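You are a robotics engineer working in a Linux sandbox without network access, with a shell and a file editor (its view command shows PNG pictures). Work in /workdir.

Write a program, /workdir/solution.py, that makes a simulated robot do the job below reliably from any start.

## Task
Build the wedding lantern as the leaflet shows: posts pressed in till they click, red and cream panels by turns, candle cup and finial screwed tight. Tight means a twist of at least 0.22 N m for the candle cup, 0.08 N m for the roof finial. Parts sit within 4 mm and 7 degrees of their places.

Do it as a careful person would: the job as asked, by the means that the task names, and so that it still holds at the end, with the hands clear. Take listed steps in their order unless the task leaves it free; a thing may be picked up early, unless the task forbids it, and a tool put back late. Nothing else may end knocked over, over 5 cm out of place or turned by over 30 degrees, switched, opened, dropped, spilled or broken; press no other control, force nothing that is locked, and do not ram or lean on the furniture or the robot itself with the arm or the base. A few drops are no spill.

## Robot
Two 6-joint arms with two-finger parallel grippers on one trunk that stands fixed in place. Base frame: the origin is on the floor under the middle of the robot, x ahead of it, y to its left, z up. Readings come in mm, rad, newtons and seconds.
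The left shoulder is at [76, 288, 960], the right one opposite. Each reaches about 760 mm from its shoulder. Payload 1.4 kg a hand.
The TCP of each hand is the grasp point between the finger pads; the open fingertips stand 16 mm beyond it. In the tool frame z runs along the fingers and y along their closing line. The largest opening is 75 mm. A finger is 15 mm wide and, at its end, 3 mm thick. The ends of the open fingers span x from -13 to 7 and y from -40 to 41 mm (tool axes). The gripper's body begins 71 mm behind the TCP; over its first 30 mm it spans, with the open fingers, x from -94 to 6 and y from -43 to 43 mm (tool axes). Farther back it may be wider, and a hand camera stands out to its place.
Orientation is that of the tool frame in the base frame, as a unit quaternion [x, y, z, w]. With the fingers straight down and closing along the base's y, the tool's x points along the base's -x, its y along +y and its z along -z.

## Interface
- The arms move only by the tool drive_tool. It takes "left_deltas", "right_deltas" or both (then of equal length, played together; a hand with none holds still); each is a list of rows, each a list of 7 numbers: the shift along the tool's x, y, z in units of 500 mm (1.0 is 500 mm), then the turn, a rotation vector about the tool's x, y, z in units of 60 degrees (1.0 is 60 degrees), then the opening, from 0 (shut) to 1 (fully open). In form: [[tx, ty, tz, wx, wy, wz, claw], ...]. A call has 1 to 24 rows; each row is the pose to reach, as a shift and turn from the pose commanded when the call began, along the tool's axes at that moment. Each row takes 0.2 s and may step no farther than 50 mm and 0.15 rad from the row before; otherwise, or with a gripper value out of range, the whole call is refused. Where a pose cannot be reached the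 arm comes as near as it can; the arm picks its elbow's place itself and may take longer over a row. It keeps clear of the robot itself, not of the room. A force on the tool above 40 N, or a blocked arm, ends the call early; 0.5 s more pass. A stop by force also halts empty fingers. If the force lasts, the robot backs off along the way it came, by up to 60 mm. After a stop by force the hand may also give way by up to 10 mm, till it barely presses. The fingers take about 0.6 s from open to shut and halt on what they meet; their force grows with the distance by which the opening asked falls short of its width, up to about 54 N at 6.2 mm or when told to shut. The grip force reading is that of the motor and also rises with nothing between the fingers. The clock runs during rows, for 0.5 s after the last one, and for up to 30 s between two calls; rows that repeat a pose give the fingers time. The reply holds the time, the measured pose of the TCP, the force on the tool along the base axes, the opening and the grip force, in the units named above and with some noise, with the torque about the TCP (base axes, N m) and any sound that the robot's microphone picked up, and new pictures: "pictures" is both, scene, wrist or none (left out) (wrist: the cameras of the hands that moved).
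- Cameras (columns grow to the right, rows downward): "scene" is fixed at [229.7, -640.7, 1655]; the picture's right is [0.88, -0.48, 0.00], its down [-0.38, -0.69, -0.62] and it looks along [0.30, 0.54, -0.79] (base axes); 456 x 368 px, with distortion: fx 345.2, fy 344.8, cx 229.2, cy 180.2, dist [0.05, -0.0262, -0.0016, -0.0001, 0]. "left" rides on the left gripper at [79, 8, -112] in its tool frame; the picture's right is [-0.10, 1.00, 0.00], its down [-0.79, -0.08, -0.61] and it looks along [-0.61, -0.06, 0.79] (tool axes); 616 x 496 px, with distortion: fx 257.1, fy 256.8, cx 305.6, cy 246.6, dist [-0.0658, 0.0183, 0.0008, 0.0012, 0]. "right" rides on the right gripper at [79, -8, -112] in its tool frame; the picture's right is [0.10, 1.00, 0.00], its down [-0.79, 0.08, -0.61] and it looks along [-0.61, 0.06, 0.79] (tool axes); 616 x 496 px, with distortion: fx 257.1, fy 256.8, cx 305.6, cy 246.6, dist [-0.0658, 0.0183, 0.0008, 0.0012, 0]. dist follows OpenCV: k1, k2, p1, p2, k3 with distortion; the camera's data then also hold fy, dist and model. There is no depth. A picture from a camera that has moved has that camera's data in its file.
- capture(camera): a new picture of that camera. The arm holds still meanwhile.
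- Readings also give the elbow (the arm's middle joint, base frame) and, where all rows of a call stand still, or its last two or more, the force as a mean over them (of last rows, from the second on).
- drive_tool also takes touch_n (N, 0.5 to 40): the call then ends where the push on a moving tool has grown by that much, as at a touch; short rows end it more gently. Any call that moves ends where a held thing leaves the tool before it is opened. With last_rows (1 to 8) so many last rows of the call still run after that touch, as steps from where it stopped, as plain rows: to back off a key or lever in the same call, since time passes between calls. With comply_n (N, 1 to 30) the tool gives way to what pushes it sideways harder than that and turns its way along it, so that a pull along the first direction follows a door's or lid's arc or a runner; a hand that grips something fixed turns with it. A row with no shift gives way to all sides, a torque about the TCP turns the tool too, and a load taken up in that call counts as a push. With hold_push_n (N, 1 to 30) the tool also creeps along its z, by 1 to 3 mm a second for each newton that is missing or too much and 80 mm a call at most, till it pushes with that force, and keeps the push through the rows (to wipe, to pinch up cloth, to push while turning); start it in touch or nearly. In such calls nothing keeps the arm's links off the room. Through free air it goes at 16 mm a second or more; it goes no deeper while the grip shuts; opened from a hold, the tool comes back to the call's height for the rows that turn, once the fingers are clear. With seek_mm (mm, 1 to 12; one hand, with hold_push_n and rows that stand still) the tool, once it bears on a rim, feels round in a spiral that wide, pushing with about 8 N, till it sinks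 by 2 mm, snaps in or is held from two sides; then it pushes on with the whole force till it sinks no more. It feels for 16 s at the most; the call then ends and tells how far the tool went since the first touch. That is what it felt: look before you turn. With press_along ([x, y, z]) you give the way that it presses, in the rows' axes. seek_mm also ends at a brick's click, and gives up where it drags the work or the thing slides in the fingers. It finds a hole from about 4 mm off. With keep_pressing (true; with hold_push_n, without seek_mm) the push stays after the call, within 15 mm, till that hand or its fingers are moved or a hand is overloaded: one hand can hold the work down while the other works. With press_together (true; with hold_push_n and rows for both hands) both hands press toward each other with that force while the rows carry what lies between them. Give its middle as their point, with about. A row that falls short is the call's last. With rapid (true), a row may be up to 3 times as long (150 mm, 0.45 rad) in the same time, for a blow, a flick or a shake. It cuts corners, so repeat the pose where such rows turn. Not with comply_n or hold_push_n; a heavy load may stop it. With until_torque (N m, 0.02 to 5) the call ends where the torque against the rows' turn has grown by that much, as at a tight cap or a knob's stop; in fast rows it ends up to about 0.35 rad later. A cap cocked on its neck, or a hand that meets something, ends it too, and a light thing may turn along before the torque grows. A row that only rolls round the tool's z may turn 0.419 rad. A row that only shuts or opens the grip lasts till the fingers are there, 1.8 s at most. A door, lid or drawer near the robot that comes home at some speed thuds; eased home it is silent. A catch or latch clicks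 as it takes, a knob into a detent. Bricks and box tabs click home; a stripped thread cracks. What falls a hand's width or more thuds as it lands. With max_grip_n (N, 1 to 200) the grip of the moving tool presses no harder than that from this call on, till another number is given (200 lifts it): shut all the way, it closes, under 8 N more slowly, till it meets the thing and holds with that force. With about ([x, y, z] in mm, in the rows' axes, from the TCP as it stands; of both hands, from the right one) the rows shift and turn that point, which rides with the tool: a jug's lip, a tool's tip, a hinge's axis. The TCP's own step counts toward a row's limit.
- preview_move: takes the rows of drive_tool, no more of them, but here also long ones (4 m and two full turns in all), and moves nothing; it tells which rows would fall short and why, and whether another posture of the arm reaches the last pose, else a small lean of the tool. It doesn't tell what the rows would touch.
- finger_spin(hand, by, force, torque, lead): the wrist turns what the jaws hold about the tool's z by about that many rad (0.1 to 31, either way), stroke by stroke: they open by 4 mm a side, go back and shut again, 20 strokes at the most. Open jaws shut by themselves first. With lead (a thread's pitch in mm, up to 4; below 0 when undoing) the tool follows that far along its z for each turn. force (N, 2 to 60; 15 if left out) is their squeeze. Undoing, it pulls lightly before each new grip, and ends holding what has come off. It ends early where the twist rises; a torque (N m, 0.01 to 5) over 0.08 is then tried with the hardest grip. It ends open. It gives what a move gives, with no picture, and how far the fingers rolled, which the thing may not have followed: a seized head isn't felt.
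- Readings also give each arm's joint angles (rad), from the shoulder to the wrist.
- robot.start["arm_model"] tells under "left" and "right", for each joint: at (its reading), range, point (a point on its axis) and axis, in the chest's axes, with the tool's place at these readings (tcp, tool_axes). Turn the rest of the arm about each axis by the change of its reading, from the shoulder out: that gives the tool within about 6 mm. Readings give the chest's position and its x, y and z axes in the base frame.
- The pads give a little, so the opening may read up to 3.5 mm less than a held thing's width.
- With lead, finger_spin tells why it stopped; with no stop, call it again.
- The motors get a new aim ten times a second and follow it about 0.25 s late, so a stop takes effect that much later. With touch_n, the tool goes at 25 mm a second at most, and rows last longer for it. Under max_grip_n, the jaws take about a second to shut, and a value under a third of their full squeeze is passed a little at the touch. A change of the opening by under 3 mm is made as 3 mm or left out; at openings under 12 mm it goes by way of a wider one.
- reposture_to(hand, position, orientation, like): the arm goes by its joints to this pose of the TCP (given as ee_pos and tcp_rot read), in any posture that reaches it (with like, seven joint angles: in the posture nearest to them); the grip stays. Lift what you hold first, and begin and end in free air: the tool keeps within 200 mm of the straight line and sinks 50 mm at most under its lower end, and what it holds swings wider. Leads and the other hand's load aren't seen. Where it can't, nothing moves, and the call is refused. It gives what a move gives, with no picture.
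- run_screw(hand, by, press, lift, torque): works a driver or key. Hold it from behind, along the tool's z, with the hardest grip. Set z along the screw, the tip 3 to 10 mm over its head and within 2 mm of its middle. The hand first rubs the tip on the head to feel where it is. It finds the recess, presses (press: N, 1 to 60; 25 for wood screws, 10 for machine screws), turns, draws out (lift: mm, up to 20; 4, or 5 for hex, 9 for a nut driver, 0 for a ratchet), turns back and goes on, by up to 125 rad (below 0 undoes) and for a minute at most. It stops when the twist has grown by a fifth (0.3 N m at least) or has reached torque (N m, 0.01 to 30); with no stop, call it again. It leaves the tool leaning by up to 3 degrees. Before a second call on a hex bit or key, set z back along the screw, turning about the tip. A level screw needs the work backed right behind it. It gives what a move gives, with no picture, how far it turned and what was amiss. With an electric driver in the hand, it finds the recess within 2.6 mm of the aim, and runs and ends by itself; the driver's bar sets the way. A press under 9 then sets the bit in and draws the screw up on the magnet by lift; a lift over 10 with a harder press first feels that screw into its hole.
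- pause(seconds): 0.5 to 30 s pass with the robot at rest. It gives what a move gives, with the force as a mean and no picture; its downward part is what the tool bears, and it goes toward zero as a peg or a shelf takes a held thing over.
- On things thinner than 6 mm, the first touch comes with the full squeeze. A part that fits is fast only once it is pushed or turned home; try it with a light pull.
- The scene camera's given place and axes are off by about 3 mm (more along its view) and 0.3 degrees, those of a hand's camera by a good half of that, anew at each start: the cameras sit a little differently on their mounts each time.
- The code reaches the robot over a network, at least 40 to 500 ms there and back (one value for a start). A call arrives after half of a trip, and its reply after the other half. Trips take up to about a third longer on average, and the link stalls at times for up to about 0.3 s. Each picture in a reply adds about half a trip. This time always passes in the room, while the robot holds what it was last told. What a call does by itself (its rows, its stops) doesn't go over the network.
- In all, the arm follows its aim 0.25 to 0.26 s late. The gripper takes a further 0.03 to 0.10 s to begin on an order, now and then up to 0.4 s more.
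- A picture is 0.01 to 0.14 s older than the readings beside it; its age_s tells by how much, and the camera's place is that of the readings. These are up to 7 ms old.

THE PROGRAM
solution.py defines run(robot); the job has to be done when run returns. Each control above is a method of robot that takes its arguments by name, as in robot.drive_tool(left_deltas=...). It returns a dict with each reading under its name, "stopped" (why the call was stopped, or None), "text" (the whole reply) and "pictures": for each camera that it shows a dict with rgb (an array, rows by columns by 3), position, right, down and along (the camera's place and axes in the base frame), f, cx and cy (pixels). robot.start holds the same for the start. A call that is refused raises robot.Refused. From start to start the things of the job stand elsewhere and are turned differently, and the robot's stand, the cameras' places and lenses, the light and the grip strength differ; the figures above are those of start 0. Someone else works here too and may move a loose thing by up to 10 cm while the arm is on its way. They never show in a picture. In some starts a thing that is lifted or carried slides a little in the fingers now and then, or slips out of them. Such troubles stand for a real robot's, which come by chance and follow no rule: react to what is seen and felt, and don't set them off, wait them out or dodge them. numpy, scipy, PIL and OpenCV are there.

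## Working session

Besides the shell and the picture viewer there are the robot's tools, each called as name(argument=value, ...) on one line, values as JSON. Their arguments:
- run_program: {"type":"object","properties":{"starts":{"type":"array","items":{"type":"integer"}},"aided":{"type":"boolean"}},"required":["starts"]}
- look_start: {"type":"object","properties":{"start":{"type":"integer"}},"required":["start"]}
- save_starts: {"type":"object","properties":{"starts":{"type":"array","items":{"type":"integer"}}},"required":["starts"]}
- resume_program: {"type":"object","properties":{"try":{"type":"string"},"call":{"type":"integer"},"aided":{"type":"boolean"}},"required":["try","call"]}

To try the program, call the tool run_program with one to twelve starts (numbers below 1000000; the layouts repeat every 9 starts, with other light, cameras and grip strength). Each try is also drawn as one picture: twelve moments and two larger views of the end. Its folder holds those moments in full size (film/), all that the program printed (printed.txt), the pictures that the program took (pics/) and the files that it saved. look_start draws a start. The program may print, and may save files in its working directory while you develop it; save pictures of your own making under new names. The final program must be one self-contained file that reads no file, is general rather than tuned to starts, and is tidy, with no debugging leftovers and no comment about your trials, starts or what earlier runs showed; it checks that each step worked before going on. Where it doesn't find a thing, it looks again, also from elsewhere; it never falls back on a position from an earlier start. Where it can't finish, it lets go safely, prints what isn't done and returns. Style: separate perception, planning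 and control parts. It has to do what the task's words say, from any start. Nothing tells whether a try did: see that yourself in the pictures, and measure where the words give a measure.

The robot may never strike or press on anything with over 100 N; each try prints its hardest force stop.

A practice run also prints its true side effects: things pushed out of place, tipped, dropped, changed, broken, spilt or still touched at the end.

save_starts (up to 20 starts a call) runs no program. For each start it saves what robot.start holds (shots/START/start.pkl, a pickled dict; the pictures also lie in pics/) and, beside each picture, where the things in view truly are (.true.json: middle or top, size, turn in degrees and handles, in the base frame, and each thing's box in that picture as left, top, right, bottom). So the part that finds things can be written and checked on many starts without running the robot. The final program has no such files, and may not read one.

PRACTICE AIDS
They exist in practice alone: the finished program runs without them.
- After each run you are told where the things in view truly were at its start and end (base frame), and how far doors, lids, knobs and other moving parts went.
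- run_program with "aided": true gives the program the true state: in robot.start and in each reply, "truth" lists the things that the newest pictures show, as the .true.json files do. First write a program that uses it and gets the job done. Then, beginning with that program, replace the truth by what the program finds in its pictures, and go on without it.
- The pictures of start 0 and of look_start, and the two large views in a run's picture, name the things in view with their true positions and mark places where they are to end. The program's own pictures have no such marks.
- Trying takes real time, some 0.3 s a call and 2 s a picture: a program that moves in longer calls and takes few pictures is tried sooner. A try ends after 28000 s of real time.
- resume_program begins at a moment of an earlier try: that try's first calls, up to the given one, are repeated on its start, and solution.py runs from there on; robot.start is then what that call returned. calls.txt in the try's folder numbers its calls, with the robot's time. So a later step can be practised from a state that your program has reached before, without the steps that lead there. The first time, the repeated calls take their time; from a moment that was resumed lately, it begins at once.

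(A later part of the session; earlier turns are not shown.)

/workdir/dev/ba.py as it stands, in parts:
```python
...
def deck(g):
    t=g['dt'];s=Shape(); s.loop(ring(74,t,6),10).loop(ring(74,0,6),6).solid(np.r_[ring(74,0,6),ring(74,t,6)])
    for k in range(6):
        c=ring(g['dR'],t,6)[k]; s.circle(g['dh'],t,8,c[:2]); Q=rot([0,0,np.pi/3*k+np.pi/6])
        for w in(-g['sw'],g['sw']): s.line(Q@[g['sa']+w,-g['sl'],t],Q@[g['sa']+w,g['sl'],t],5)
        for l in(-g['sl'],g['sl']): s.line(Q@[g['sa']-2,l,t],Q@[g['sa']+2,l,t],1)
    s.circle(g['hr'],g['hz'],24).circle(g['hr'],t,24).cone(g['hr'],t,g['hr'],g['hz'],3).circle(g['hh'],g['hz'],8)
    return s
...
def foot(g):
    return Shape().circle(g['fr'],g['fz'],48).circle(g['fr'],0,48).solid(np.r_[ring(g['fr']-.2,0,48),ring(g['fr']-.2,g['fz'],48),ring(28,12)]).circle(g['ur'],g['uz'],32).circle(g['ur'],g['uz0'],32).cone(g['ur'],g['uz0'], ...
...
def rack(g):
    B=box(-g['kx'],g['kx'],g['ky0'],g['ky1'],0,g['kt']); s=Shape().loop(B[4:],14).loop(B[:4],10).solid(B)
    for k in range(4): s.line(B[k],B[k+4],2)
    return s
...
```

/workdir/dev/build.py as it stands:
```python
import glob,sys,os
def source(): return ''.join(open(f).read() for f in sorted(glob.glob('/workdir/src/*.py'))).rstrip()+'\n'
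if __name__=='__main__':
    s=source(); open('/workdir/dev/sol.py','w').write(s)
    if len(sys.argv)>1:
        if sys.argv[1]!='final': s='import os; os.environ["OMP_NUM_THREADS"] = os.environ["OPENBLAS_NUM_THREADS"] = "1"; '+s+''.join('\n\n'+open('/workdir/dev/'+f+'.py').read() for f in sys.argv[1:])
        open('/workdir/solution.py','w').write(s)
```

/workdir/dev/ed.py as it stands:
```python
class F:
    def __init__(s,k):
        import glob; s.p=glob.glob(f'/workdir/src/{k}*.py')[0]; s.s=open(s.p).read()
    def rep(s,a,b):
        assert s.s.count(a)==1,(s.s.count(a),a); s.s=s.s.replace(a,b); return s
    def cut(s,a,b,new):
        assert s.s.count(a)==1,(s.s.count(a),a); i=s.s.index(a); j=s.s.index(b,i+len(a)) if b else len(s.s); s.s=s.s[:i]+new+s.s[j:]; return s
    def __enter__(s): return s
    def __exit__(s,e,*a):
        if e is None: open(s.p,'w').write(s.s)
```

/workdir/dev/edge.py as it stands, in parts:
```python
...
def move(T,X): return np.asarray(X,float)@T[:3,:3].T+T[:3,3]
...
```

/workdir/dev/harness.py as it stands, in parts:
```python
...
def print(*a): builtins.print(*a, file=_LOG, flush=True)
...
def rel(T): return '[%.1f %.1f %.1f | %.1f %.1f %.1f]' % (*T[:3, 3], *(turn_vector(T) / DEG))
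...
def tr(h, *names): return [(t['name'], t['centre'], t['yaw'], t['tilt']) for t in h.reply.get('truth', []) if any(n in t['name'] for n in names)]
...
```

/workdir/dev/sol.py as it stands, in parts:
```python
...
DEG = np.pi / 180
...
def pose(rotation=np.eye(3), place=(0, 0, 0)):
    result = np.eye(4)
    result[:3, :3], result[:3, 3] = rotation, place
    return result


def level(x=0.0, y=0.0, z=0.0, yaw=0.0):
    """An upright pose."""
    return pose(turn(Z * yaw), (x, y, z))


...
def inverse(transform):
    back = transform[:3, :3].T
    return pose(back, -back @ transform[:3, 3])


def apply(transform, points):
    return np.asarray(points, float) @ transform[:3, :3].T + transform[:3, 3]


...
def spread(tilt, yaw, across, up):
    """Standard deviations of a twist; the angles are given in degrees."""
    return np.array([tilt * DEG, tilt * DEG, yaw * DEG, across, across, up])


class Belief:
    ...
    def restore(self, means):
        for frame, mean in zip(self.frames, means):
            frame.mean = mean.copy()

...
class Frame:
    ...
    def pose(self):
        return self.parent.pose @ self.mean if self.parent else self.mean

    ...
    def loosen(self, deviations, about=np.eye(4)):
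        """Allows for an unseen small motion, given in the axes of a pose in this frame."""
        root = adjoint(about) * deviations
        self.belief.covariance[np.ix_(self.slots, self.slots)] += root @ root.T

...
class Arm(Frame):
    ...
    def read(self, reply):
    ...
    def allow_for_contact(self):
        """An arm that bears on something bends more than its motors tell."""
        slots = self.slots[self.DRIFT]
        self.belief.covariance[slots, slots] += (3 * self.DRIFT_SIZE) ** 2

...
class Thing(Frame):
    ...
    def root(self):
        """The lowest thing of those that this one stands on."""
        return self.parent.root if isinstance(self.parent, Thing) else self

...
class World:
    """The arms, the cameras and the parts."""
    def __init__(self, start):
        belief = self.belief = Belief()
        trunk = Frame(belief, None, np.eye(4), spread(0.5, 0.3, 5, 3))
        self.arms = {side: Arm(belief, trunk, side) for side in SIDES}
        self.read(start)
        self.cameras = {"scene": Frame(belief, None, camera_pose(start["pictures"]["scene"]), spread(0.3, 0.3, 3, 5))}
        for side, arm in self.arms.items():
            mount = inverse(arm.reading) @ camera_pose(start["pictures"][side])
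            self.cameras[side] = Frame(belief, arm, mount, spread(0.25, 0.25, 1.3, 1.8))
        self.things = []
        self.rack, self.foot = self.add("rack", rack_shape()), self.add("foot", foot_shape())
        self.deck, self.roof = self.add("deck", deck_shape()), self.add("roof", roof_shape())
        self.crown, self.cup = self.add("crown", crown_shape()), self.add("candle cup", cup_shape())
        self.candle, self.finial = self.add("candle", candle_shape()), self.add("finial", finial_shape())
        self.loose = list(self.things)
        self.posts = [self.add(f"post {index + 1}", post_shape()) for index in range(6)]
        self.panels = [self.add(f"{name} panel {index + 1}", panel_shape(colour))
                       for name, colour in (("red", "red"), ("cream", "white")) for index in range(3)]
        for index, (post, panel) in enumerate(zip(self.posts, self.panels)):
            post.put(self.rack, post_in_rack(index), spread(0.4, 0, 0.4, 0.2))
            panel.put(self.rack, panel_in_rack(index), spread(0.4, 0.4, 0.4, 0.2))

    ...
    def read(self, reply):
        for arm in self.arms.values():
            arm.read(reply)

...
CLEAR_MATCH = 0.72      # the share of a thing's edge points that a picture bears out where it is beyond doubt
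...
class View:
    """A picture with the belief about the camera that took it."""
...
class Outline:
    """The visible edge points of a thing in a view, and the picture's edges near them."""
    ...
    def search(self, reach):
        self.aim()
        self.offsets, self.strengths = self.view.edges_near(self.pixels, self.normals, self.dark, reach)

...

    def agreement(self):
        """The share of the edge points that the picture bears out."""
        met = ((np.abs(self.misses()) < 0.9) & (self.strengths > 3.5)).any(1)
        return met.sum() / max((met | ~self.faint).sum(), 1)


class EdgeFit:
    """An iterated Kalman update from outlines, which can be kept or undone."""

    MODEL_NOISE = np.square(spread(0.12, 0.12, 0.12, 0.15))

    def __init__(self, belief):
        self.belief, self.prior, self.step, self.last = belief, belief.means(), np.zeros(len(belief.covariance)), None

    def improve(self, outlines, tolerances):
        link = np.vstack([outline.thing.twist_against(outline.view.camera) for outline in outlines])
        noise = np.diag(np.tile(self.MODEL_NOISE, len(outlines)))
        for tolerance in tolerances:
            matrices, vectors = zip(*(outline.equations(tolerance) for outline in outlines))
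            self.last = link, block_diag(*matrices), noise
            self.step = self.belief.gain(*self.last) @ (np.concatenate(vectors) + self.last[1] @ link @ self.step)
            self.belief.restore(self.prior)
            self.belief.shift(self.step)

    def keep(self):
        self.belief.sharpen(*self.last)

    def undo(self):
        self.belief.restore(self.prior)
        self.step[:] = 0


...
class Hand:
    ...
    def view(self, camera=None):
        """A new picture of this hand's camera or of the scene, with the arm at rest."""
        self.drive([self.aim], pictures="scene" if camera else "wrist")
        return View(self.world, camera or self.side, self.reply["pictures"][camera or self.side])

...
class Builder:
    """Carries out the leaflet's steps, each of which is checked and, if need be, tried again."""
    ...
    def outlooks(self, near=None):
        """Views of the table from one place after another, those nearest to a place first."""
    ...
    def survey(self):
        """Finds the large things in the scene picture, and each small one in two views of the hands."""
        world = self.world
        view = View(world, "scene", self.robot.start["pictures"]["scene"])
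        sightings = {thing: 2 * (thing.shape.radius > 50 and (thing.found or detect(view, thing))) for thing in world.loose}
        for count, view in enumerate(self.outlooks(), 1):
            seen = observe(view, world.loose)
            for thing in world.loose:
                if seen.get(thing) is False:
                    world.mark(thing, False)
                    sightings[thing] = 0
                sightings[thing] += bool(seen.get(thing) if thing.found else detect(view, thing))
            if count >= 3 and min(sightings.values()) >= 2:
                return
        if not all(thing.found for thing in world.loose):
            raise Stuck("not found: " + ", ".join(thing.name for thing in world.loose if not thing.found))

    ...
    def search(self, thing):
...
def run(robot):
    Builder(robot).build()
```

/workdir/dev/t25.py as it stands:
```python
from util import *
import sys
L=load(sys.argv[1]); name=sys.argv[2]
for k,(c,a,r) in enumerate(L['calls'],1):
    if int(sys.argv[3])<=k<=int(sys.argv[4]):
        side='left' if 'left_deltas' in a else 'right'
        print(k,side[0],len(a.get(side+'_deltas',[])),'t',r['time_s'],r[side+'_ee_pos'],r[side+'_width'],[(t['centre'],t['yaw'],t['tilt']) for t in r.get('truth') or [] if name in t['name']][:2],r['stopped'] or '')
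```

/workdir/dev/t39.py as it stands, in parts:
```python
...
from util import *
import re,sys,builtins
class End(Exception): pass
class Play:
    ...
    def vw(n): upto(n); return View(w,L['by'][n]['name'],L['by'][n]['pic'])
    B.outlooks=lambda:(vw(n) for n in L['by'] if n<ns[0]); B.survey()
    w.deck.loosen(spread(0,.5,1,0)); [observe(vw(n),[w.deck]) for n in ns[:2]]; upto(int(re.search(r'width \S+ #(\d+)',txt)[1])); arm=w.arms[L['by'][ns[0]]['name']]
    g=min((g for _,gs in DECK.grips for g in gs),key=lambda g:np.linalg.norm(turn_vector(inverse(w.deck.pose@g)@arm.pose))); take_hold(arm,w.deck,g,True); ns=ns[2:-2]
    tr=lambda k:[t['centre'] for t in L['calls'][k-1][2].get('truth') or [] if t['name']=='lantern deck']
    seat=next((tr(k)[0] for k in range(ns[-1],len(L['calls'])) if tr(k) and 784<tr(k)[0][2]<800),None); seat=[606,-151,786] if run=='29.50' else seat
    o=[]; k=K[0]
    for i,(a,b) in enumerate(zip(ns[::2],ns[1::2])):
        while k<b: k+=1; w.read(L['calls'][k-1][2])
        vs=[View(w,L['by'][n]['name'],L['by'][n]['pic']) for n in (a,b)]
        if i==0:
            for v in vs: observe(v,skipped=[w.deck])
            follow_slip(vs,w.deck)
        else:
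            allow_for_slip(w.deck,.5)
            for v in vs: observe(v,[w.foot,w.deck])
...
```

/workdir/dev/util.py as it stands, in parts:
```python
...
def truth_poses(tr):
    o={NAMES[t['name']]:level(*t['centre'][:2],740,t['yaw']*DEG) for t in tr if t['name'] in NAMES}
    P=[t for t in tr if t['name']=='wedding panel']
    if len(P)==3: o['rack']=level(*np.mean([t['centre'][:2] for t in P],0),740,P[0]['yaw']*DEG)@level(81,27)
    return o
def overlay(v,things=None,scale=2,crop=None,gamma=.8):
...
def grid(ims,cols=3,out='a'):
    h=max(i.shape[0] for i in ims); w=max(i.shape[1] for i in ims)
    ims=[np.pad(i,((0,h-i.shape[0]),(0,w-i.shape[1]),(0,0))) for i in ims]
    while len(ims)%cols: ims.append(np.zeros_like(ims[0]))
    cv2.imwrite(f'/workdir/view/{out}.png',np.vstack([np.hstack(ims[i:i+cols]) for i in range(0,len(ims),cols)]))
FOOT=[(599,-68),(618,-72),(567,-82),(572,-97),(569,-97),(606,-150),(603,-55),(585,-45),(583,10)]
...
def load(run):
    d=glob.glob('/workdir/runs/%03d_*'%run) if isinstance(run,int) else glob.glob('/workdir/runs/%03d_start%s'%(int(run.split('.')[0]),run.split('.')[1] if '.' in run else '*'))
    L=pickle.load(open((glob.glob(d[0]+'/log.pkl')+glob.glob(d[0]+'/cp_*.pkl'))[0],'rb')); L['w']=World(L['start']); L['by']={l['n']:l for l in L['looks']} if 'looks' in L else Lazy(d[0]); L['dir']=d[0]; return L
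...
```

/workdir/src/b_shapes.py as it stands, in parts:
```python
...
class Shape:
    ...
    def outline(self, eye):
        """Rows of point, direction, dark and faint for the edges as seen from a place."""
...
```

```bash
cd /workdir/dev; python3 - <<'EOF'
s=open('t39.py').read()
s=s.replace("""        if i==0:
""","""        M=os.environ.get('M','')
        for A in w.arms.values():
            if 'a' in M or ('o' in M and i==0): A.allow_for_contact()
            if 't' in M or ('u' in M and i==0): sl=A.slots[A.BASE]; w.belief.covariance[sl,sl]+=2**2
        if i==0:
""").replace("import re,","import os,re,")
s+="""    if os.environ.get('V'): grid([overlay(v,[w.foot,w.deck],scale=3,crop=10) for v in vs],2)
"""
open('t39.py','w').write(s)
EOF
R="28.41 28.44 28.47 28.48 28.50 29.50 29.59"; export OMP_NUM_THREADS=1; M=a python3 t39.py $R > /tmp/a & M=at python3 t39.py $R > /tmp/b; wait; paste /tmp/a /tmp/b; V=1 python3 t39.py 28.50
```

```text
28.41 err [-0.17 -0.3  -0.52] agree [0.98 0.89 0.8  0.97]	28.41 err [-0.3  -0.38 -0.36] agree [0.98 0.89 0.89 0.97]
28.44 err [-1.   -0.44 -0.12] agree [0.91 0.99 0.97 0.88]	28.44 err [-1.08 -0.44 -0.13] agree [0.91 0.99 0.97 0.87]
28.47 err [ 0.45 -0.43 -0.15] agree [0.69 0.96 0.99 0.87]	28.47 err [ 1.61  0.46 -0.15] agree [0.52 0.92 0.76 0.84]
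28.48 err [-0.75 -2.56 -1.24] agree [0.22 0.95 0.95 0.64]	28.48 err [-0.34 -1.1  -1.71] agree [0.76 0.94 0.9  0.64]
28.50 err [-0.59 -1.01  0.23] agree [0.5  0.93 0.99 0.87]	28.50 err [ 4.17 -0.21  1.4 ] agree [0.62 0.98 0.4  0.87]
29.50 err [ 3.89  0.04 -0.29] agree [0.71 0.98 0.37 0.87]	29.50 err [ 1.95 -0.21  0.04] agree [0.5  0.97 0.71 0.79]
29.59 err [-1.19 -1.51  0.06] agree [0.16 0.97 0.99 0.77]	29.59 err [ 3.4  0.4 -0.4] agree [0.68 0.96 0.24 0.75]
28.50 err [-0.79 -1.88 -0.59] agree [0.42 0.98 0.97 0.83]
```

View /workdir/view/a.png

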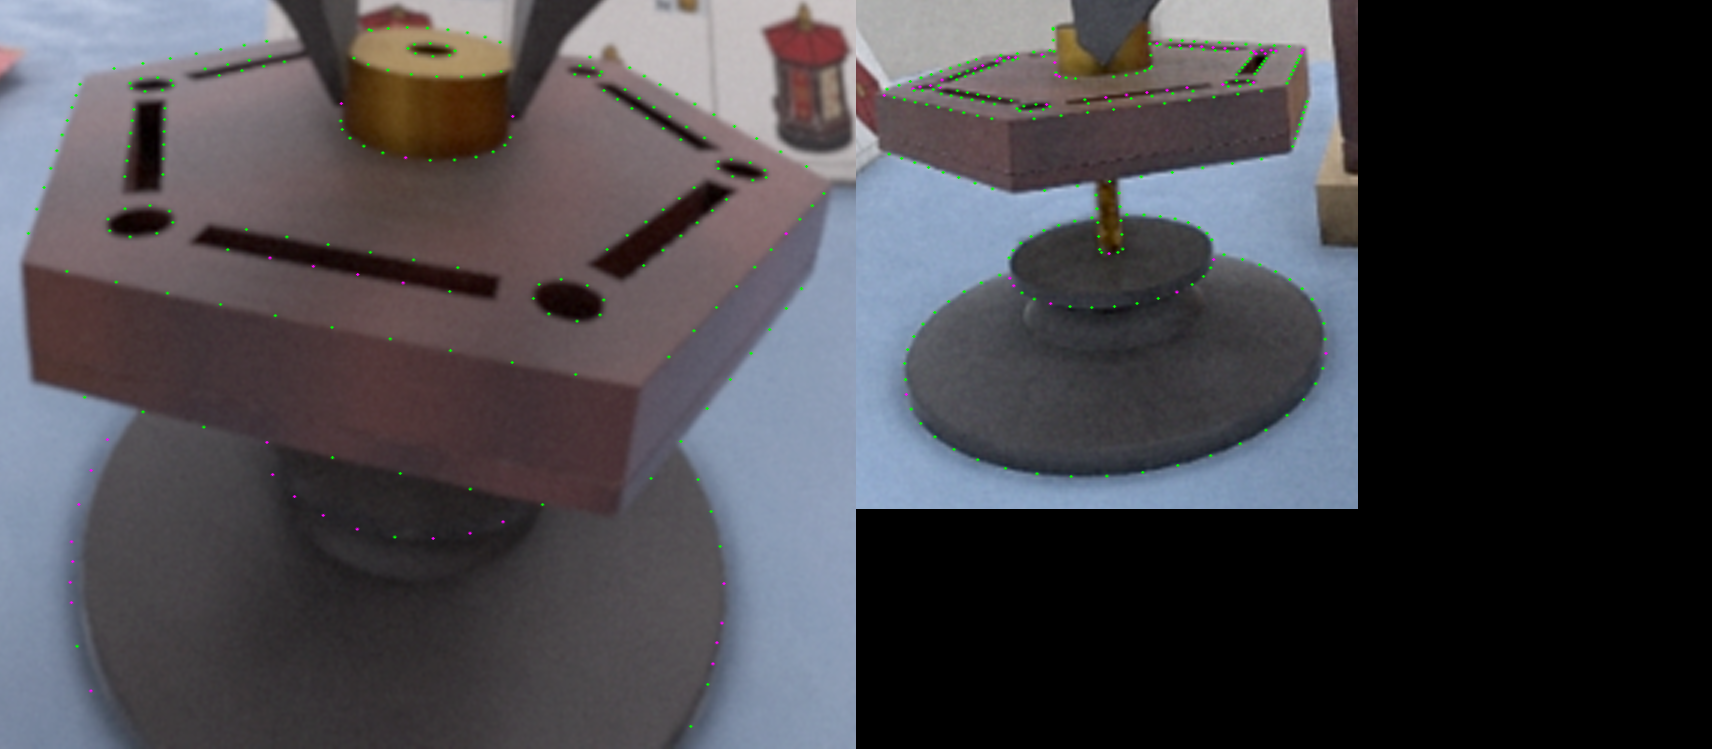

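```bash
cd /workdir/dev; python3 - <<'EOF'
from ed import F
with F('d') as f:
    f.rep('''    def agreement(self):''','''    def noise(self):
        """The covariance of a fit's own error; the size of a far thing tells its distance poorly."""
        ray = np.r_[0, 0, 0, apply(inverse(self.thing.pose), self.view.camera.place) - self.points.mean(0)]
        return np.diag(spread(0.12, 0.12, 0.12, 0.15) ** 2) + np.outer(ray, ray) * (ray @ ray) / DK ** 2

    def agreement(self):''')
    f.rep('''    MODEL_NOISE = np.square(spread(0.12, 0.12, 0.12, 0.15))

''','')
    f.rep("noise = np.diag(np.tile(self.MODEL_NOISE, len(outlines)))","noise = block_diag(*(outline.noise() for outline in outlines))")
s=open('t39.py').read().replace("class End","sol.DK=float(os.environ.get('DK',6e4))\nclass End"); open('t39.py','w').write(s)
EOF
python3 build.py; R="28.41 28.44 28.47 28.48 28.50 29.50 29.59"; export OMP_NUM_THREADS=1; DK=7e4 python3 t39.py $R > /tmp/a & DK=4e4 python3 t39.py $R > /tmp/b; wait; paste /tmp/a /tmp/b; DK=6e4 M=o python3 t39.py $R > /tmp/a & DK=6e4 M=ou python3 t39.py $R > /tmp/b; wait; paste /tmp/a /tmp/b
```

```text
28.41 err [-0.44 -0.68 -0.14] agree [0.99 0.83 0.81 0.91]	28.41 err [-0.48 -0.66 -0.16] agree [0.99 0.83 0.86 0.84]
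28.44 err [-0.86 -0.42 -0.16] agree [0.91 0.99 0.97 0.89]	28.44 err [-0.79 -0.48 -0.18] agree [0.96 0.98 0.97 0.87]
28.47 err [ 0.01 -0.41  0.29] agree [0.88 0.95 0.99 0.87]	28.47 err [-0.11 -0.47  0.26] agree [0.88 0.95 0.99 0.87]
28.48 err [-2.16  0.45 -0.55] agree [0.89 0.97 0.95 0.65]	28.48 err [-2.09  0.5  -0.55] agree [0.89 0.95 0.95 0.64]
28.50 err [ 3.52 -0.45 -0.39] agree [0.42 0.98 0.3  0.84]	28.50 err [-1.7  -0.37  0.64] agree [0.86 0.97 0.99 0.85]
29.50 err [ 0.05 -1.26 -0.05] agree [0.52 0.93 0.99 0.88]	29.50 err [-0.17 -0.82  0.22] agree [0.65 0.94 1.   0.89]
29.59 err [-1.37 -0.19 -0.05] agree [0.75 0.99 0.99 0.8 ]	29.59 err [-1.54  0.12  0.17] agree [0.84 0.99 0.99 0.79]
28.41 err [-0.42 -0.72 -0.15] agree [0.98 0.83 0.8  0.88]	28.41 err [-0.47 -0.53 -0.15] agree [0.99 0.82 0.85 0.93]
28.44 err [-0.87 -0.4  -0.19] agree [0.91 0.99 0.97 0.89]	28.44 err [-0.83 -0.42 -0.14] agree [0.92 0.99 0.97 0.87]
28.47 err [ 0.06 -0.44  0.3 ] agree [0.85 0.95 0.99 0.87]	28.47 err [ 0.15 -0.49  0.27] agree [0.83 0.93 0.99 0.87]
28.48 err [-1.72  0.33 -0.5 ] agree [0.95 0.99 0.95 0.66]	28.48 err [-1.73  0.35 -0.51] agree [0.95 0.99 0.95 0.66]
28.50 err [-1.83 -0.55  0.54] agree [0.86 0.98 0.96 0.87]	28.50 err [-1.82 -0.49  0.54] agree [0.86 0.98 0.96 0.87]
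29.50 err [-0.19 -1.5  -0.2 ] agree [0.47 0.96 0.98 0.87]	29.50 err [-0.16 -1.44 -0.18] agree [0.5  0.96 0.98 0.87]
29.59 err [-1.34 -0.97 -0.2 ] agree [0.4  0.99 0.99 0.76]	29.59 err [-1.34 -0.96 -0.22] agree [0.4  0.99 0.99 0.76]
```

```bash
cd /workdir/dev; python3 - <<'EOF'
s=open('t39.py').read()
s=s.replace("if run=='29.50'","if run[3:] in('50','59','41')")
s=s.replace("    o=[]; k=K[0]\n","""    o=[]; k=K[0]
    def observe(v,*A,**KW):
        s=sol.observe(v,*A,**KW)
        if os.environ.get('P') and 'a' in globals():
            ag=[]
            for t in (w.foot,w.deck): ol=Outline(v,t); ol.search(2); ag.append(ol.agreement())
            print('  ',a,v.name,w.deck.place-w.foot.place-30*Z-(np.array(tr(a)[0])-[*seat[:2],786.5]),s.get(w.foot),s.get(w.deck),np.array(ag),'foot',rel(w.foot.pose),'tilt',w.deck.pose[:2,2]/DEG)
        return s
""").replace("[observe(vw(n)","[sol.observe(vw(n)")
open('t39.py','w').write(s)
EOF
export OMP_NUM_THREADS=1; P=1 DK=7e4 python3 t39.py 28.50 29.59 > /tmp/a & V=1 P=1 DK=4e4 python3 t39.py 29.50 28.48 > /tmp/b; wait; cat /tmp/a /tmp/b
```

```text
   21 right [-0.14 -0.02 -2.17] True None [0.56 0.18] foot [606.8 -174.9 740.1 | -0.0 0.0 -2.5] tilt [ 1.24 -0.31]
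   21 left [ -5.54 -19.59  -2.15] True None [0.99 0.44] foot [611.9 -155.5 740.1 | -0.0 0.0 -1.7] tilt [ 1.24 -0.3 ]
   23 right [ 3.99  0.08 -1.34] True True [0.52 0.97] foot [603.3 -172.1 740.1 | -0.0 0.0 -1.8] tilt [ 0.81 -0.74]
   23 left [ 3.95  0.07 -1.2 ] False True [0.33 0.77] foot [603.0 -171.1 740.1 | -0.1 0.0 -1.8] tilt [ 0.87 -0.78]
   26 right [ 4.91 -0.07 -0.32] True True [0.63 0.98] foot [603.1 -171.1 740.1 | -0.1 0.0 -1.8] tilt [0.3  0.87]
   26 left [ 4.85 -0.06 -0.46] False True [0.33 0.87] foot [603.0 -170.8 740.1 | -0.1 0.0 -1.8] tilt [0.29 0.8 ]
   29 right [ 4.41 -0.47 -0.27] True True [0.4  0.98] foot [602.8 -170.8 740.1 | -0.1 0.0 -1.8] tilt [0.13 0.86]
   29 left [ 4.52 -0.45 -0.39] False True [0.3  0.84] foot [602.8 -170.6 740.1 | -0.1 0.0 -1.8] tilt [0.1  0.83]
28.50 err [ 4.52 -0.45 -0.39] agree [0.42 0.98 0.3  0.84]
   21 right [ 0.16 -3.34 -1.52] True None [0.41 0.29] foot [602.5 -149.0 740.1 | 0.0 0.0 -0.0] tilt [ 1.24 -0.07]
   21 left [ 0.15 -3.4  -1.52] True None [0.98 0.46] foot [602.6 -149.8 740.0 | -0.0 0.0 -0.0] tilt [ 1.25 -0.08]
   23 right [ 0.51 -2.58 -0.9 ] False True [0.2  0.97] foot [602.5 -149.9 740.0 | -0.0 0.0 -0.0] tilt [ 0.53 -0.1 ]
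   23 left [ 0.16 -2.58 -0.81] True True [0.99 0.76] foot [602.4 -150.0 740.0 | -0.1 0.0 -0.0] tilt [ 0.61 -0.1 ]
   26 right [ 0.26 -0.5   0.36] False True [0.59 0.97] foot [602.4 -150.1 740.0 | -0.1 0.0 -0.0] tilt [0.45 0.09]
   26 left [-0.24 -0.83 -0.43] True True [0.97 0.77] foot [602.4 -150.5 740.0 | -0.1 0.0 0.0] tilt [0.67 0.  ]
   29 right [ 0.17 -0.37 -0.54] False True [0.67 0.98] foot [602.4 -150.6 740.0 | -0.1 0.0 0.0] tilt [0.17 0.48]
   29 left [-0.1  -0.61 -0.55] True True [0.98 0.8 ] foot [602.4 -150.6 740.0 | -0.1 0.0 0.0] tilt [0.27 0.5 ]
   32 right [-0.29 -0.2  -0.04] True True [0.75 0.99] foot [602.5 -150.6 739.9 | -0.1 -0.0 0.0] tilt [0.15 0.19]
   32 left [-0.37 -0.19 -0.05] True True [0.99 0.8 ] foot [602.5 -150.6 739.9 | -0.1 -0.0 0.0] tilt [0.21 0.22]
29.59 err [-0.37 -0.19 -0.05] agree [0.75 0.99 0.99 0.8 ]
   21 right [-3.42  0.57 -0.3 ] False None [0.8  0.15] foot [608.0 -175.2 740.0 | -0.1 0.0 -2.7] tilt [ 1.19 -0.23]
   21 left [ -7.57 -19.41  -0.27] True None [0.99 0.31] foot [611.9 -155.4 740.0 | -0.1 -0.0 -2.1] tilt [ 1.18 -0.23]
   23 right [-1.32  0.38 -1.15] False True [0.7  0.97] foot [607.5 -171.9 740.1 | -0.1 -0.0 -2.2] tilt [ 0.88 -0.48]
   23 left [-0.52 -3.43 -1.05] True True [0.96 0.82] foot [606.4 -167.1 740.0 | -0.1 -0.0 -2.2] tilt [ 0.89 -0.51]
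   26 right [ 0.93 -0.37  0.19] True True [0.39 0.97] foot [605.8 -170.1 740.0 | -0.1 -0.0 -2.2] tilt [0.33 0.86]
   26 left [ 0.54 -0.56 -0.51] True True [0.98 0.84] foot [606.4 -169.9 740.0 | -0.2 -0.0 -2.2] tilt [0.4  0.71]
   29 right [-0.02 -0.81  0.24] True True [0.57 0.95] foot [606.4 -170.1 739.9 | -0.2 -0.0 -2.2] tilt [0.15 1.05]
   29 left [-0.17 -0.82  0.22] True True [1.   0.89] foot [606.4 -170.1 739.9 | -0.2 -0.0 -2.2] tilt [0.17 1.02]
29.50 err [-0.17 -0.82  0.22] agree [0.65 0.94 1.   0.89]
   21 right [-3.53  0.5   0.65] True None [0.83 0.3 ] foot [569.1 -93.2 740.2 | 0.0 0.0 0.0] tilt [1.12 0.06]
   21 left [-3.54  0.51  0.65] True None [0.94 0.42] foot [570.4 -94.6 740.2 | -0.0 0.0 0.0] tilt [1.12 0.06]
   24 right [-2.76  0.01  0.05] True True [0.88 0.97] foot [570.3 -94.7 740.2 | -0.0 0.0 0.0] tilt [1.3  0.33]
   24 left [-2.63  0.03  0.03] True True [0.96 0.66] foot [570.3 -94.6 740.2 | -0.1 0.0 0.0] tilt [1.29 0.34]
   27 right [-3.04  0.62 -0.14] True True [0.94 0.97] foot [570.3 -94.7 740.2 | -0.1 0.0 0.0] tilt [0.82 0.21]
   27 left [-2.85  0.63 -0.12] True True [0.94 0.7 ] foot [570.2 -94.6 740.2 | -0.1 -0.0 0.0] tilt [0.84 0.22]
   30 right [-2.1   0.5  -0.67] True True [0.89 0.97] foot [570.2 -94.7 740.2 | -0.1 -0.0 0.0] tilt [0.58 0.11]
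   30 left [-2.09  0.5  -0.55] True True [0.95 0.64] foot [570.3 -94.6 740.2 | -0.1 -0.0 0.0] tilt [0.59 0.12]
28.48 err [-2.09  0.5  -0.55] agree [0.89 0.95 0.95 0.64]
```

View /workdir/view/a.png

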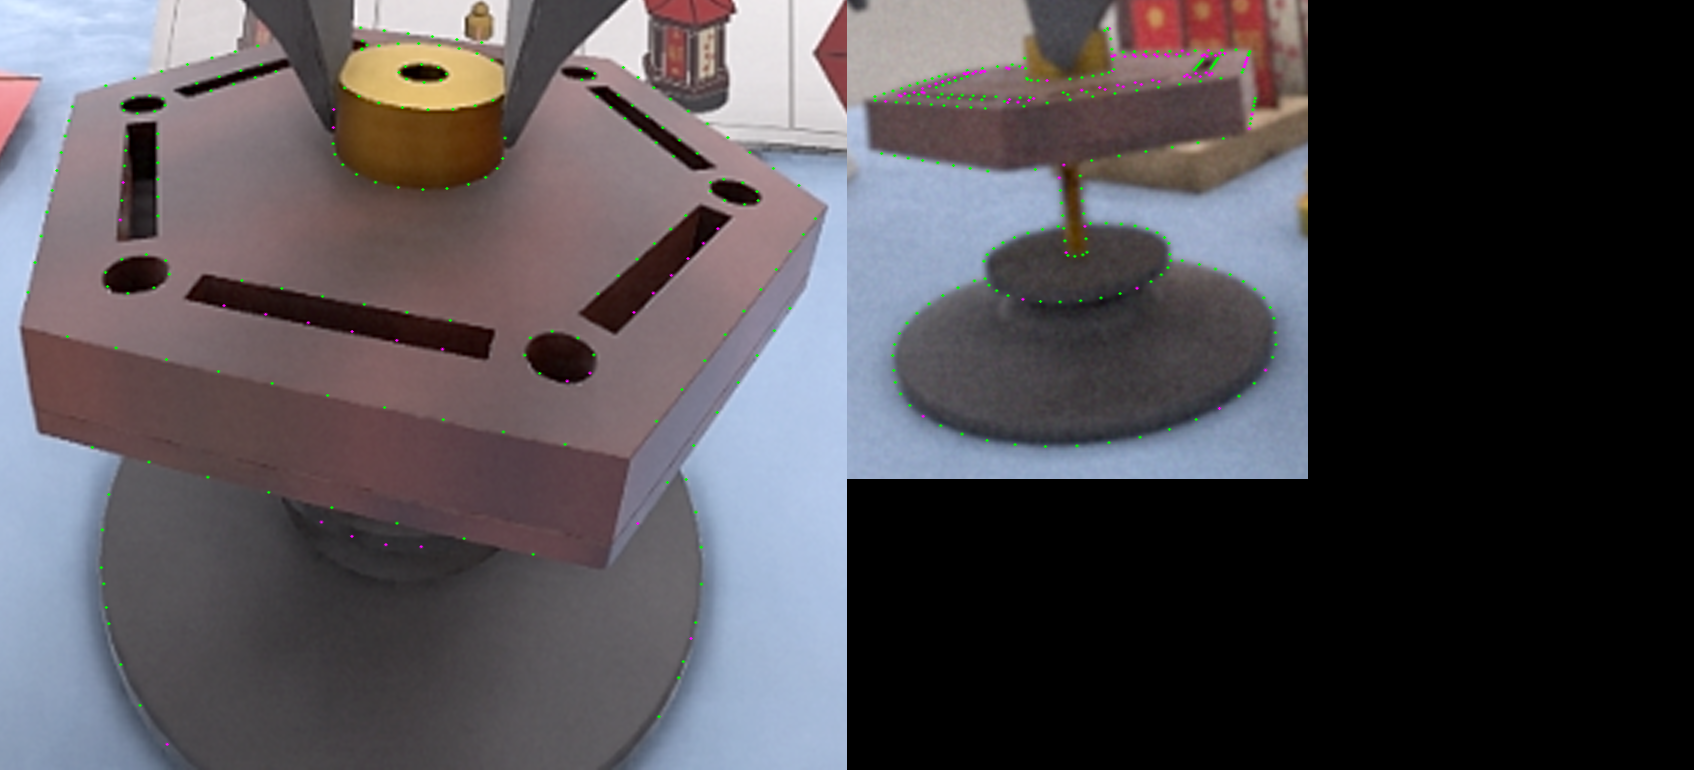

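```bash
cd /workdir/dev; cat > t40.py <<'EOF'
from util import *
import re,sys
for d in sorted(glob.glob('/workdir/runs/028_*')):
    cps=sorted(glob.glob(d+'/cp_s*.pkl'),key=lambda s:int(s.split('_s')[-1][:-4])); o=d[-2:]
    for cp in (cps[0],cps[-1]):
        c=pickle.load(open(cp,'rb')); w=World(c['start']); restore(w,c['snap']); tp=truth_poses(c['start']['truth'])
        print(o,'rack',(w.rack.place-tp['rack'][:3,3])[:2].round(),'trunk',rel(w.belief.frames[0].mean),*['%s %s %s'%(k[0],(a.mean[:6]/DEG).round(1),a.mean[18:21].round()) for k,a in w.arms.items()]); o='  '
EOF
OMP_NUM_THREADS=1 python3 t40.py | sed -E 's/ +/ /g'
```

```text
40 rack [-4. -6.] trunk [0.1 -1.9 0.4 | -0.1 -0.3 0.0] l [ 0.8 0.1 -0.1 -0.3 0.9 2.8] [-0. -1. -0.] r [ 0.2 0.7 0. -0.2 2.8 -0. ] [0. 1. 0.]
 rack [-10. -6.] trunk [8.6 -1.7 -1.2 | -0.0 -1.1 -0.0] l [ 0.4 0.2 -0. 0.2 0.3 2.7] [ 1. -0. -1.] r [ 0.5 0.4 0.5 -0.6 2.9 0.5] [ 0. 0. -0.]
41 rack [2. 1.] trunk [0.3 -0.0 0.5 | -0.2 -0.0 0.0] l [ 0.9 -0.1 0.3 -1.6 0.7 -1.6] [-0. -0. -0.] r [-0.1 0.6 -0.5 0.7 2.2 0.4] [0. 0. 0.]
 rack [-2. -1.] trunk [15.1 0.5 -0.6 | 0.1 -1.2 0.4] l [ 0.2 -0.6 1.6 -1.5 -0.6 -2.4] [-0. -2. -1.] r [0.5 0.6 0.5 0.3 2.7 1.5] [3. 2. 1.]
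42 rack [-3. -0.] trunk [-1.5 -2.7 2.2 | -0.3 -0.4 -0.2] l [-0.4 1. -1.3 0.3 -0.4 0.7] [ 1. -0. 0.] r [ 0.3 -0.3 0.4 -2.4 0.6 -1.5] [-1. -0. 0.]
 rack [-7. -2.] trunk [8.7 -0.7 0.7 | -0.1 -1.3 -0.3] l [-0.8 0.2 1. -0.7 -1.1 1.2] [3. 1. 1.] r [ 0.9 0.7 -0.1 -2.2 0.9 -1.4] [-1. -1. -1.]
43 rack [1. 3.] trunk [1.1 -0.3 0.5 | -0.3 -0.1 0.1] l [ 0.5 -0.3 0.2 -0.7 1.4 4.6] [-1. -1. -0.] r [ 0.3 1.2 -1.4 2.2 2.3 -3.6] [1. 1. 0.]
 rack [-6. -1.] trunk [5.5 5.3 -0.7 | 0.1 -0.5 0.2] l [ 0.6 -0.9 0.7 -0.8 0.9 4.7] [-0. -1. 1.] r [ 0.2 0.2 0.1 2. 2.6 -3.8] [ 1. 2. -1.]
44 rack [-1. 4.] trunk [1.7 1.9 0.6 | -0.1 0.1 -0.2] l [-0.1 1.1 -1.2 3.7 0.7 -2.3] [ 1. -0. 1.] r [-0. -0.9 0.7 -0.6 -1.2 -0.4] [-1. 0. -1.]
 rack [-6. 6.] trunk [5.3 -0.2 -1.6 | -0.1 -0.4 -0.6] l [-1.1 0.1 -0.7 4.2 0.5 -2.4] [ 4. 0. -1.] r [ 0.7 -0.4 0.2 -0.5 -1.3 -0.3] [-3. 0. 1.]
45 rack [3. 1.] trunk [3.4 -1.9 1.9 | -0.3 0.4 0.0] l [-0.1 -0.2 0.6 2.2 0.7 1.1] [-0. -0. 0.] r [-1. 0.3 -0.1 2.8 -0.2 0.5] [ 1. -0. 1.]
 rack [-10. -1.] trunk [24.1 1.6 -3.5 | -0.1 -1.2 -0.1] l [-0. 0.4 0.9 2.9 -0.1 1.3] [ 2. 1. -0.] r [-0.2 0.3 0.3 3.2 -0.1 1.4] [ 2. -1. -2.]
46 rack [-1. -5.] trunk [0.5 -1.2 0.4 | 0.0 0.0 -0.1] l [-0.4 1.2 -0.8 2.3 -0.9 0.1] [1. 0. 1.] r [-0. -1.1 0.6 -1. 0.9 -0.6] [-1. -0. -0.]
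 rack [ 0. -8.] trunk [12.1 -1.3 -1.9 | 0.2 -0.7 -0.8] l [-1.2 0.4 -0.4 3.1 -1.2 0.4] [ 5. 1. -1.] r [ 1.1 0.1 -0.2 -0.9 0.9 -0.3] [-3. -1. 0.]
47 rack [ 2. 10.] trunk [-0.6 2.9 1.0 | -0.3 -0.1 -0.2] l [-0.8 1.7 -1.5 3. -0.3 -2.7] [1. 0. 1.] r [ 0.9 -0.9 1.1 -3.4 1.8 3.5] [-1. 0. -0.]
 rack [ 4. 13.] trunk [9.5 9.6 -1.7 | 0.2 -0.8 -0.8] l [-2. -0.1 -0.1 3.6 -1. -2.9] [ 6. 1. -4.] r [ 2.4 -0.1 0.6 -3.5 2.5 3.7] [-3. 1. 3.]
48 rack [1. 5.] trunk [0.0 -0.2 0.4 | -0.3 -0.1 0.1] l [ 1.6 -1.4 1.5 -2. 2.4 -0.8] [-1. -0. -1.] r [-0.6 1.7 -1.7 2.5 1.2 3.8] [1. 0. 1.]
 rack [-6. 2.] trunk [7.5 0.1 -1.5 | 0.1 -0.9 0.9] l [ 1.4 -0.8 0.7 -2. 1.8 -1.7] [-4. -2. 0.] r [-0.6 0.1 0.1 2. 1.7 4.8] [ 6. 2. -1.]
49 rack [-3. 1.] trunk [0.1 -0.6 0.4 | -0.3 -0.3 -0.0] l [ 0.4 0.3 -0.1 -0.1 1.1 2.4] [-0. -1. -0.] r [ 0.1 0.3 -0.1 -0.2 2.8 0.1] [0. 1. 0.]
 rack [-7. -2.] trunk [11.2 3.6 -0.6 | 0.0 -1.1 -0.1] l [0.4 0.2 0.2 0.1 0.5 2.8] [ 1. -0. -1.] r [ 0.6 0.2 0.5 -0.5 2.9 0.4] [ 0. 0. -0.]
50 rack [ 1. -24.] trunk [-0.2 -2.8 -0.1 | 0.4 0.1 -0.0] l [ 0.1 -0.5 0.7 -1.7 -0.4 -2.6] [-0. 1. -0.] r [-0.8 0.1 0.4 0.2 3. 0. ] [ 0. -1. 0.]
 rack [ -2. -19.] trunk [16.0 -11.5 -0.9 | 0.2 -1.1 0.1] l [ 0.3 -0.9 0.5 -0.6 -0.3 -2.4] [ 1. -1. -1.] r [0.3 0.5 0.1 0.2 2.8 1.5] [ 3. -1. 0.]
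55 rack [ 1. -1.] trunk [0.1 0.3 0.9 | -0.0 -0.0 -0.1] l [-0.7 0.8 -0.7 2.6 -0.6 -0. ] [1. 0. 1.] r [ 0.2 -0.8 0.6 -1.2 0.7 -0.4] [-1. -0. -0.]
 rack [-4. -3.] trunk [6.5 -0.8 -1.2 | 0.2 -0.7 -0.5] l [-1.2 -0.1 0.2 2.9 -1.1 0.4] [ 4. 1. -1.] r [ 1.3 0.1 -0. -1.1 0.9 -0.1] [-2. -1. 1.]
```

```bash
cd /workdir/dev; cat > t41.py <<'EOF'
from util import *
import re,sys,os
sol.DK=float(os.environ.get('DK',5e4))
class P:
    def __init__(s,L): s.start=L['start']
for run in sys.argv[1:]:
    L=load(run); txt=open(L['dir']+'/log.txt').read(); N=int(re.search(r'checkpoint s0 call (\d+)',txt)[1]); B=Builder(P(L)); w=B.world; K=[0]; tp=truth_poses(L['start']['truth']); tp['foot']=level(*FOOT[int(run[3:])%9],740)
    c0=w.cameras['scene'].mean.copy(); print(run,c0[:3,3])
    def show(s): print('  ',s,*['%s %s'%(n,(getattr(w,n).place-T[:3,3])[:2].round().astype(int)) for n,T in tp.items() if getattr(w,n).found],rel(inverse(c0)@w.cameras['scene'].mean))
    def vs():
        for n in L['by']:
            if n>N: return
            show('pre %d'%n)
            while K[0]<n: K[0]+=1; w.read(L['calls'][K[0]-1][2])
            yield View(w,L['by'][n]['name'],L['by'][n]['pic'])
    B.outlooks=vs; B.survey(); show('end')
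EOF
OMP_NUM_THREADS=1 python3 t41.py 28.50 28.47 | sed -E 's/ +/ /g'
```

```text
28.50 [ 473.8 -971.2 1387.4]
 pre 5 deck [4 6] crown [ 5 10] roof [8 9] rack [ 0 -21] foot [5 4] [-0.0 0.4 0.9 | 0.0 0.0 -0.1]
 pre 8 deck [4 4] candle [4 3] crown [4 8] roof [7 8] cup [4 4] rack [ 0 -23] foot [5 2] [0.1 0.9 0.7 | 0.0 -0.0 -0.1]
 pre 10 deck [4 3] candle [ 2 -22] crown [5 6] roof [6 6] cup [ 2 -22] rack [ 1 -22] foot [ 1 -23] [0.1 0.6 2.7 | -0.0 0.0 -0.1]
 end deck [ 5 -22] candle [ 3 -21] crown [6 6] roof [7 6] cup [ 4 -22] rack [ 1 -22] foot [ 3 -24] [0.1 0.5 3.1 | -0.0 0.0 -0.0]
28.47 [ 70. 307.1 1746.1]
 pre 5 deck [2 8] crown [ 2 10] roof [5 9] rack [5 5] foot [4 4] [-0.0 0.4 1.7 | -0.1 0.0 -0.0]
 pre 8 deck [-1 6] candle [0 5] crown [-1 7] roof [2 7] cup [0 6] rack [2 5] foot [1 3] [1.1 1.0 4.0 | -0.1 0.1 -0.1]
 pre 10 deck [0 6] candle [2 6] crown [-1 7] roof [2 7] cup [1 5] rack [4 4] foot [2 3] [0.9 0.2 4.8 | -0.1 0.1 -0.3]
 end deck [0 6] candle [2 6] crown [-1 7] roof [2 8] cup [2 6] rack [4 6] foot [2 4] [0.8 0.2 6.4 | -0.1 0.1 -0.3]
```

```bash
cd /workdir/dev; python3 - <<'EOF'
from ed import F
with F('g') as f:
    f.rep('''        """Finds the large things in the scene picture, and each small one in two views of the hands."""''','''        """Finds the large things roughly in the scene picture, and each small one in two views of the hands."""''')
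    f.rep('''        for count, view in enumerate(self.outlooks(), 1):
''','''        for thing in world.loose:
            thing.loosen(spread(0, 2 * bool(thing.shape.period), 14, 0))
        for count, view in enumerate(self.outlooks(), 1):
''')
with F('d') as f: f.rep("DK ** 2","50_000 ** 2")
EOF
python3 build.py; export OMP_NUM_THREADS=1; python3 t41.py 28.50 | sed -E 's/ +/ /g'; R="28.40 28.41 28.43 28.44 28.47 28.48 27.32"; R2="28.49 28.50 28.55 29.41 29.50 29.59 28.45"; python3 t39.py $R > /tmp/a & python3 t39.py $R2 > /tmp/b; wait; cat /tmp/a /tmp/b > /tmp/c
sed -i 's/trunk = Frame(belief, None, np.eye(4), spread(0.5, 0.3, 5, 3))/trunk = Frame(belief, None, np.eye(4), spread(0.9, 0.5, 12, 4))/' sol.py;  python3 t39.py $R > /tmp/a & python3 t39.py $R2 > /tmp/b; wait; cat /tmp/a /tmp/b | paste /tmp/c -
```

```text
28.50 [ 473.8 -971.2 1387.4]
 pre 5 deck [4 6] crown [ 5 10] roof [8 9] rack [ 0 -21] foot [5 4] [-0.0 0.4 0.9 | 0.0 0.0 -0.1]
 pre 8 deck [6 4] candle [10 1] crown [5 9] roof [7 9] cup [9 2] rack [ 0 -22] foot [5 3] [0.1 0.6 0.8 | 0.0 0.0 -0.1]
 pre 10 deck [ 2 -3] candle [ 3 -4] crown [4 9] roof [7 8] cup [ 3 -3] rack [ 3 -4] foot [ 2 -4] [-0.1 0.5 1.5 | 0.0 -0.0 -0.1]
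 end deck [ 3 -3] candle [ 3 -4] crown [5 9] roof [7 8] cup [ 3 -3] rack [ 4 -4] foot [ 3 -4] [-0.0 0.6 1.5 | 0.0 0.0 -0.1]
28.40 err [0.28 0.5  0.25] agree [1.   0.99 1.   0.78]	28.40 err [0.29 0.49 0.25] agree [1.   0.99 1.   0.77]
28.41 err [-0.46 -0.63 -0.14] agree [0.99 0.83 0.81 0.89]	28.41 err [-0.45 -0.63 -0.14] agree [0.98 0.83 0.86 0.88]
28.43 err [-0.32  0.19 -0.34] agree [0.94 0.99 0.98 0.89]	28.43 err [-0.31  0.18 -0.34] agree [0.94 0.99 0.98 0.89]
28.44 err [-0.93 -0.43 -0.13] agree [0.91 0.99 0.96 0.88]	28.44 err [-0.91 -0.43 -0.11] agree [0.91 0.99 0.96 0.88]
28.47 err [-0.13 -0.4   0.24] agree [0.91 0.96 0.99 0.87]	28.47 err [-0.12 -0.4   0.23] agree [0.87 0.95 0.99 0.87]
28.48 err [-2.17  0.52 -0.54] agree [0.95 0.95 0.97 0.63]	28.48 err [-2.17  0.52 -0.54] agree [0.95 0.96 0.97 0.63]
27.32 err [1.   0.26 0.31] agree [1.   1.   0.99 0.72]	27.32 err [1.01 0.26 0.31] agree [1.   1.   0.98 0.72]
28.49 err [-0.57  0.41 -0.43] agree [0.96 0.98 0.96 0.85]	28.49 err [-0.56  0.41 -0.43] agree [0.96 0.99 0.96 0.85]
28.50 err [-0.37 -0.34  0.38] agree [0.71 0.91 0.99 0.86]	28.50 err [-0.69 -0.26  0.44] agree [0.87 0.98 0.96 0.86]
28.55 err [-0.01  0.34  0.18] agree [1.   0.93 0.99 0.94]	28.55 err [0.   0.35 0.16] agree [0.97 0.93 0.99 0.94]
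29.41 err [-0.26 -0.49  0.19] agree [0.92 0.98 0.99 0.87]	29.41 err [-0.41 -0.3   0.29] agree [0.96 0.98 1.   0.86]
29.50 err [-0.55 -0.62  0.38] agree [0.91 0.97 0.98 0.89]	29.50 err [-0.34 -0.88  0.16] agree [0.91 0.97 0.96 0.86]
29.59 err [-0.5  -0.05 -0.06] agree [0.8  0.99 0.98 0.78]	29.59 err [-0.56  0.14  0.22] agree [0.84 0.99 0.99 0.79]
28.45 err [ 0.12  0.05 -0.52] agree [1.   0.99 0.95 0.8 ]	28.45 err [ 0.14  0.01 -0.51] agree [1.   0.99 0.97 0.8 ]
```

```bash
cd /workdir/dev; python3 - <<'EOF'
from ed import F
with F('d') as f:
    f.rep('''    if root.parent:
        return fit, outlines
    if arm and sum(map(len, outlines)) > 100 and score < CLEAR_MATCH:''','''    if arm not in (None, root.parent) and sum(map(len, outlines)) > 100 and score < CLEAR_MATCH:''')
    f.rep("        arm.allow_for_contact()\n","        (root.parent or arm).allow_for_contact()\n")
    f.rep("    if move[:2, 3] @ np","    if not root.is_held and move[:2, 3] @ np")
EOF
python3 build.py; export OMP_NUM_THREADS=1; P=1 V=1 python3 t39.py 28.48; python3 t25.py 28.48 deck 30 44 | cut -c1-100 | awk 'NR%3==1'; awk '/STEP the deck/,/STEP the candle cup/' ../runs/028_start48/log.txt | grep offset
```

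```text
   21 right [-3.86  0.69  0.83] True None [0.83 0.31] foot [569.2 -97.9 740.1 | 0.0 0.0 0.0] tilt [1.14 0.01]
   21 left [-3.81  0.72  0.78] True None [0.95 0.4 ] foot [568.0 -101.4 740.1 | -0.0 0.0 0.0] tilt [1.15 0.01]
   24 right [-3.33 -0.    0.35] True True [0.89 0.99] foot [566.7 -100.4 740.1 | -0.0 0.0 -0.0] tilt [1.31 0.29]
   24 left [-3.3   0.    0.34] True True [0.98 0.68] foot [566.7 -100.3 740.0 | -0.1 0.0 0.0] tilt [1.33 0.31]
   27 right [-3.58  0.61  0.15] True True [0.94 0.99] foot [566.4 -100.0 740.0 | -0.1 0.0 0.0] tilt [0.83 0.17]
   27 left [-3.48  0.62  0.12] True True [0.99 0.71] foot [566.5 -100.1 740.0 | -0.1 0.0 0.0] tilt [0.87 0.18]
   30 right [-2.63  0.46 -0.43] True True [0.95 1.  ] foot [566.5 -99.8 740.0 | -0.1 0.0 0.0] tilt [0.59 0.06]
   30 left [-2.56  0.46 -0.41] True True [0.97 0.64] foot [566.6 -99.7 740.0 | -0.1 0.0 0.0] tilt [0.6  0.07]
28.48 err [-2.56  0.46 -0.41] agree [0.95 1.   0.97 0.64]
30 r 1 t 55.3 [562.8, -93.8, 860.4] 29.2 [([568.0, -97.0, 834.0], -155.0, 1)] 
33 r 1 t 58.8 [564.8, -94.1, 852.7] 29.2 [([571.0, -97.0, 826.0], -155.0, 0)] 
36 r 1 t 64.5 [565.1, -94.3, 814.8] 29.2 [([571.0, -98.0, 788.0], -155.0, 0)] 
39 r 4 t 68.3 [572.4, -91.5, 845.7] 52.3 [([571.0, -98.0, 787.0], -155.0, 0)] 
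42 l 21 t 75.6 [367.2, 342.9, 1002.2] 74.9 [([571.0, -98.0, 787.0], -155.0, 0)] 
     offset [2.8 -1.3 35.8 | 0.3 -0.2 -59.5] [-3.3 -1.5 -2.4]
     offset [3.4 -1.2 -2.9 | 0.4 -0.3 -59.7] [-2.8 -1.6 -2. ]
```

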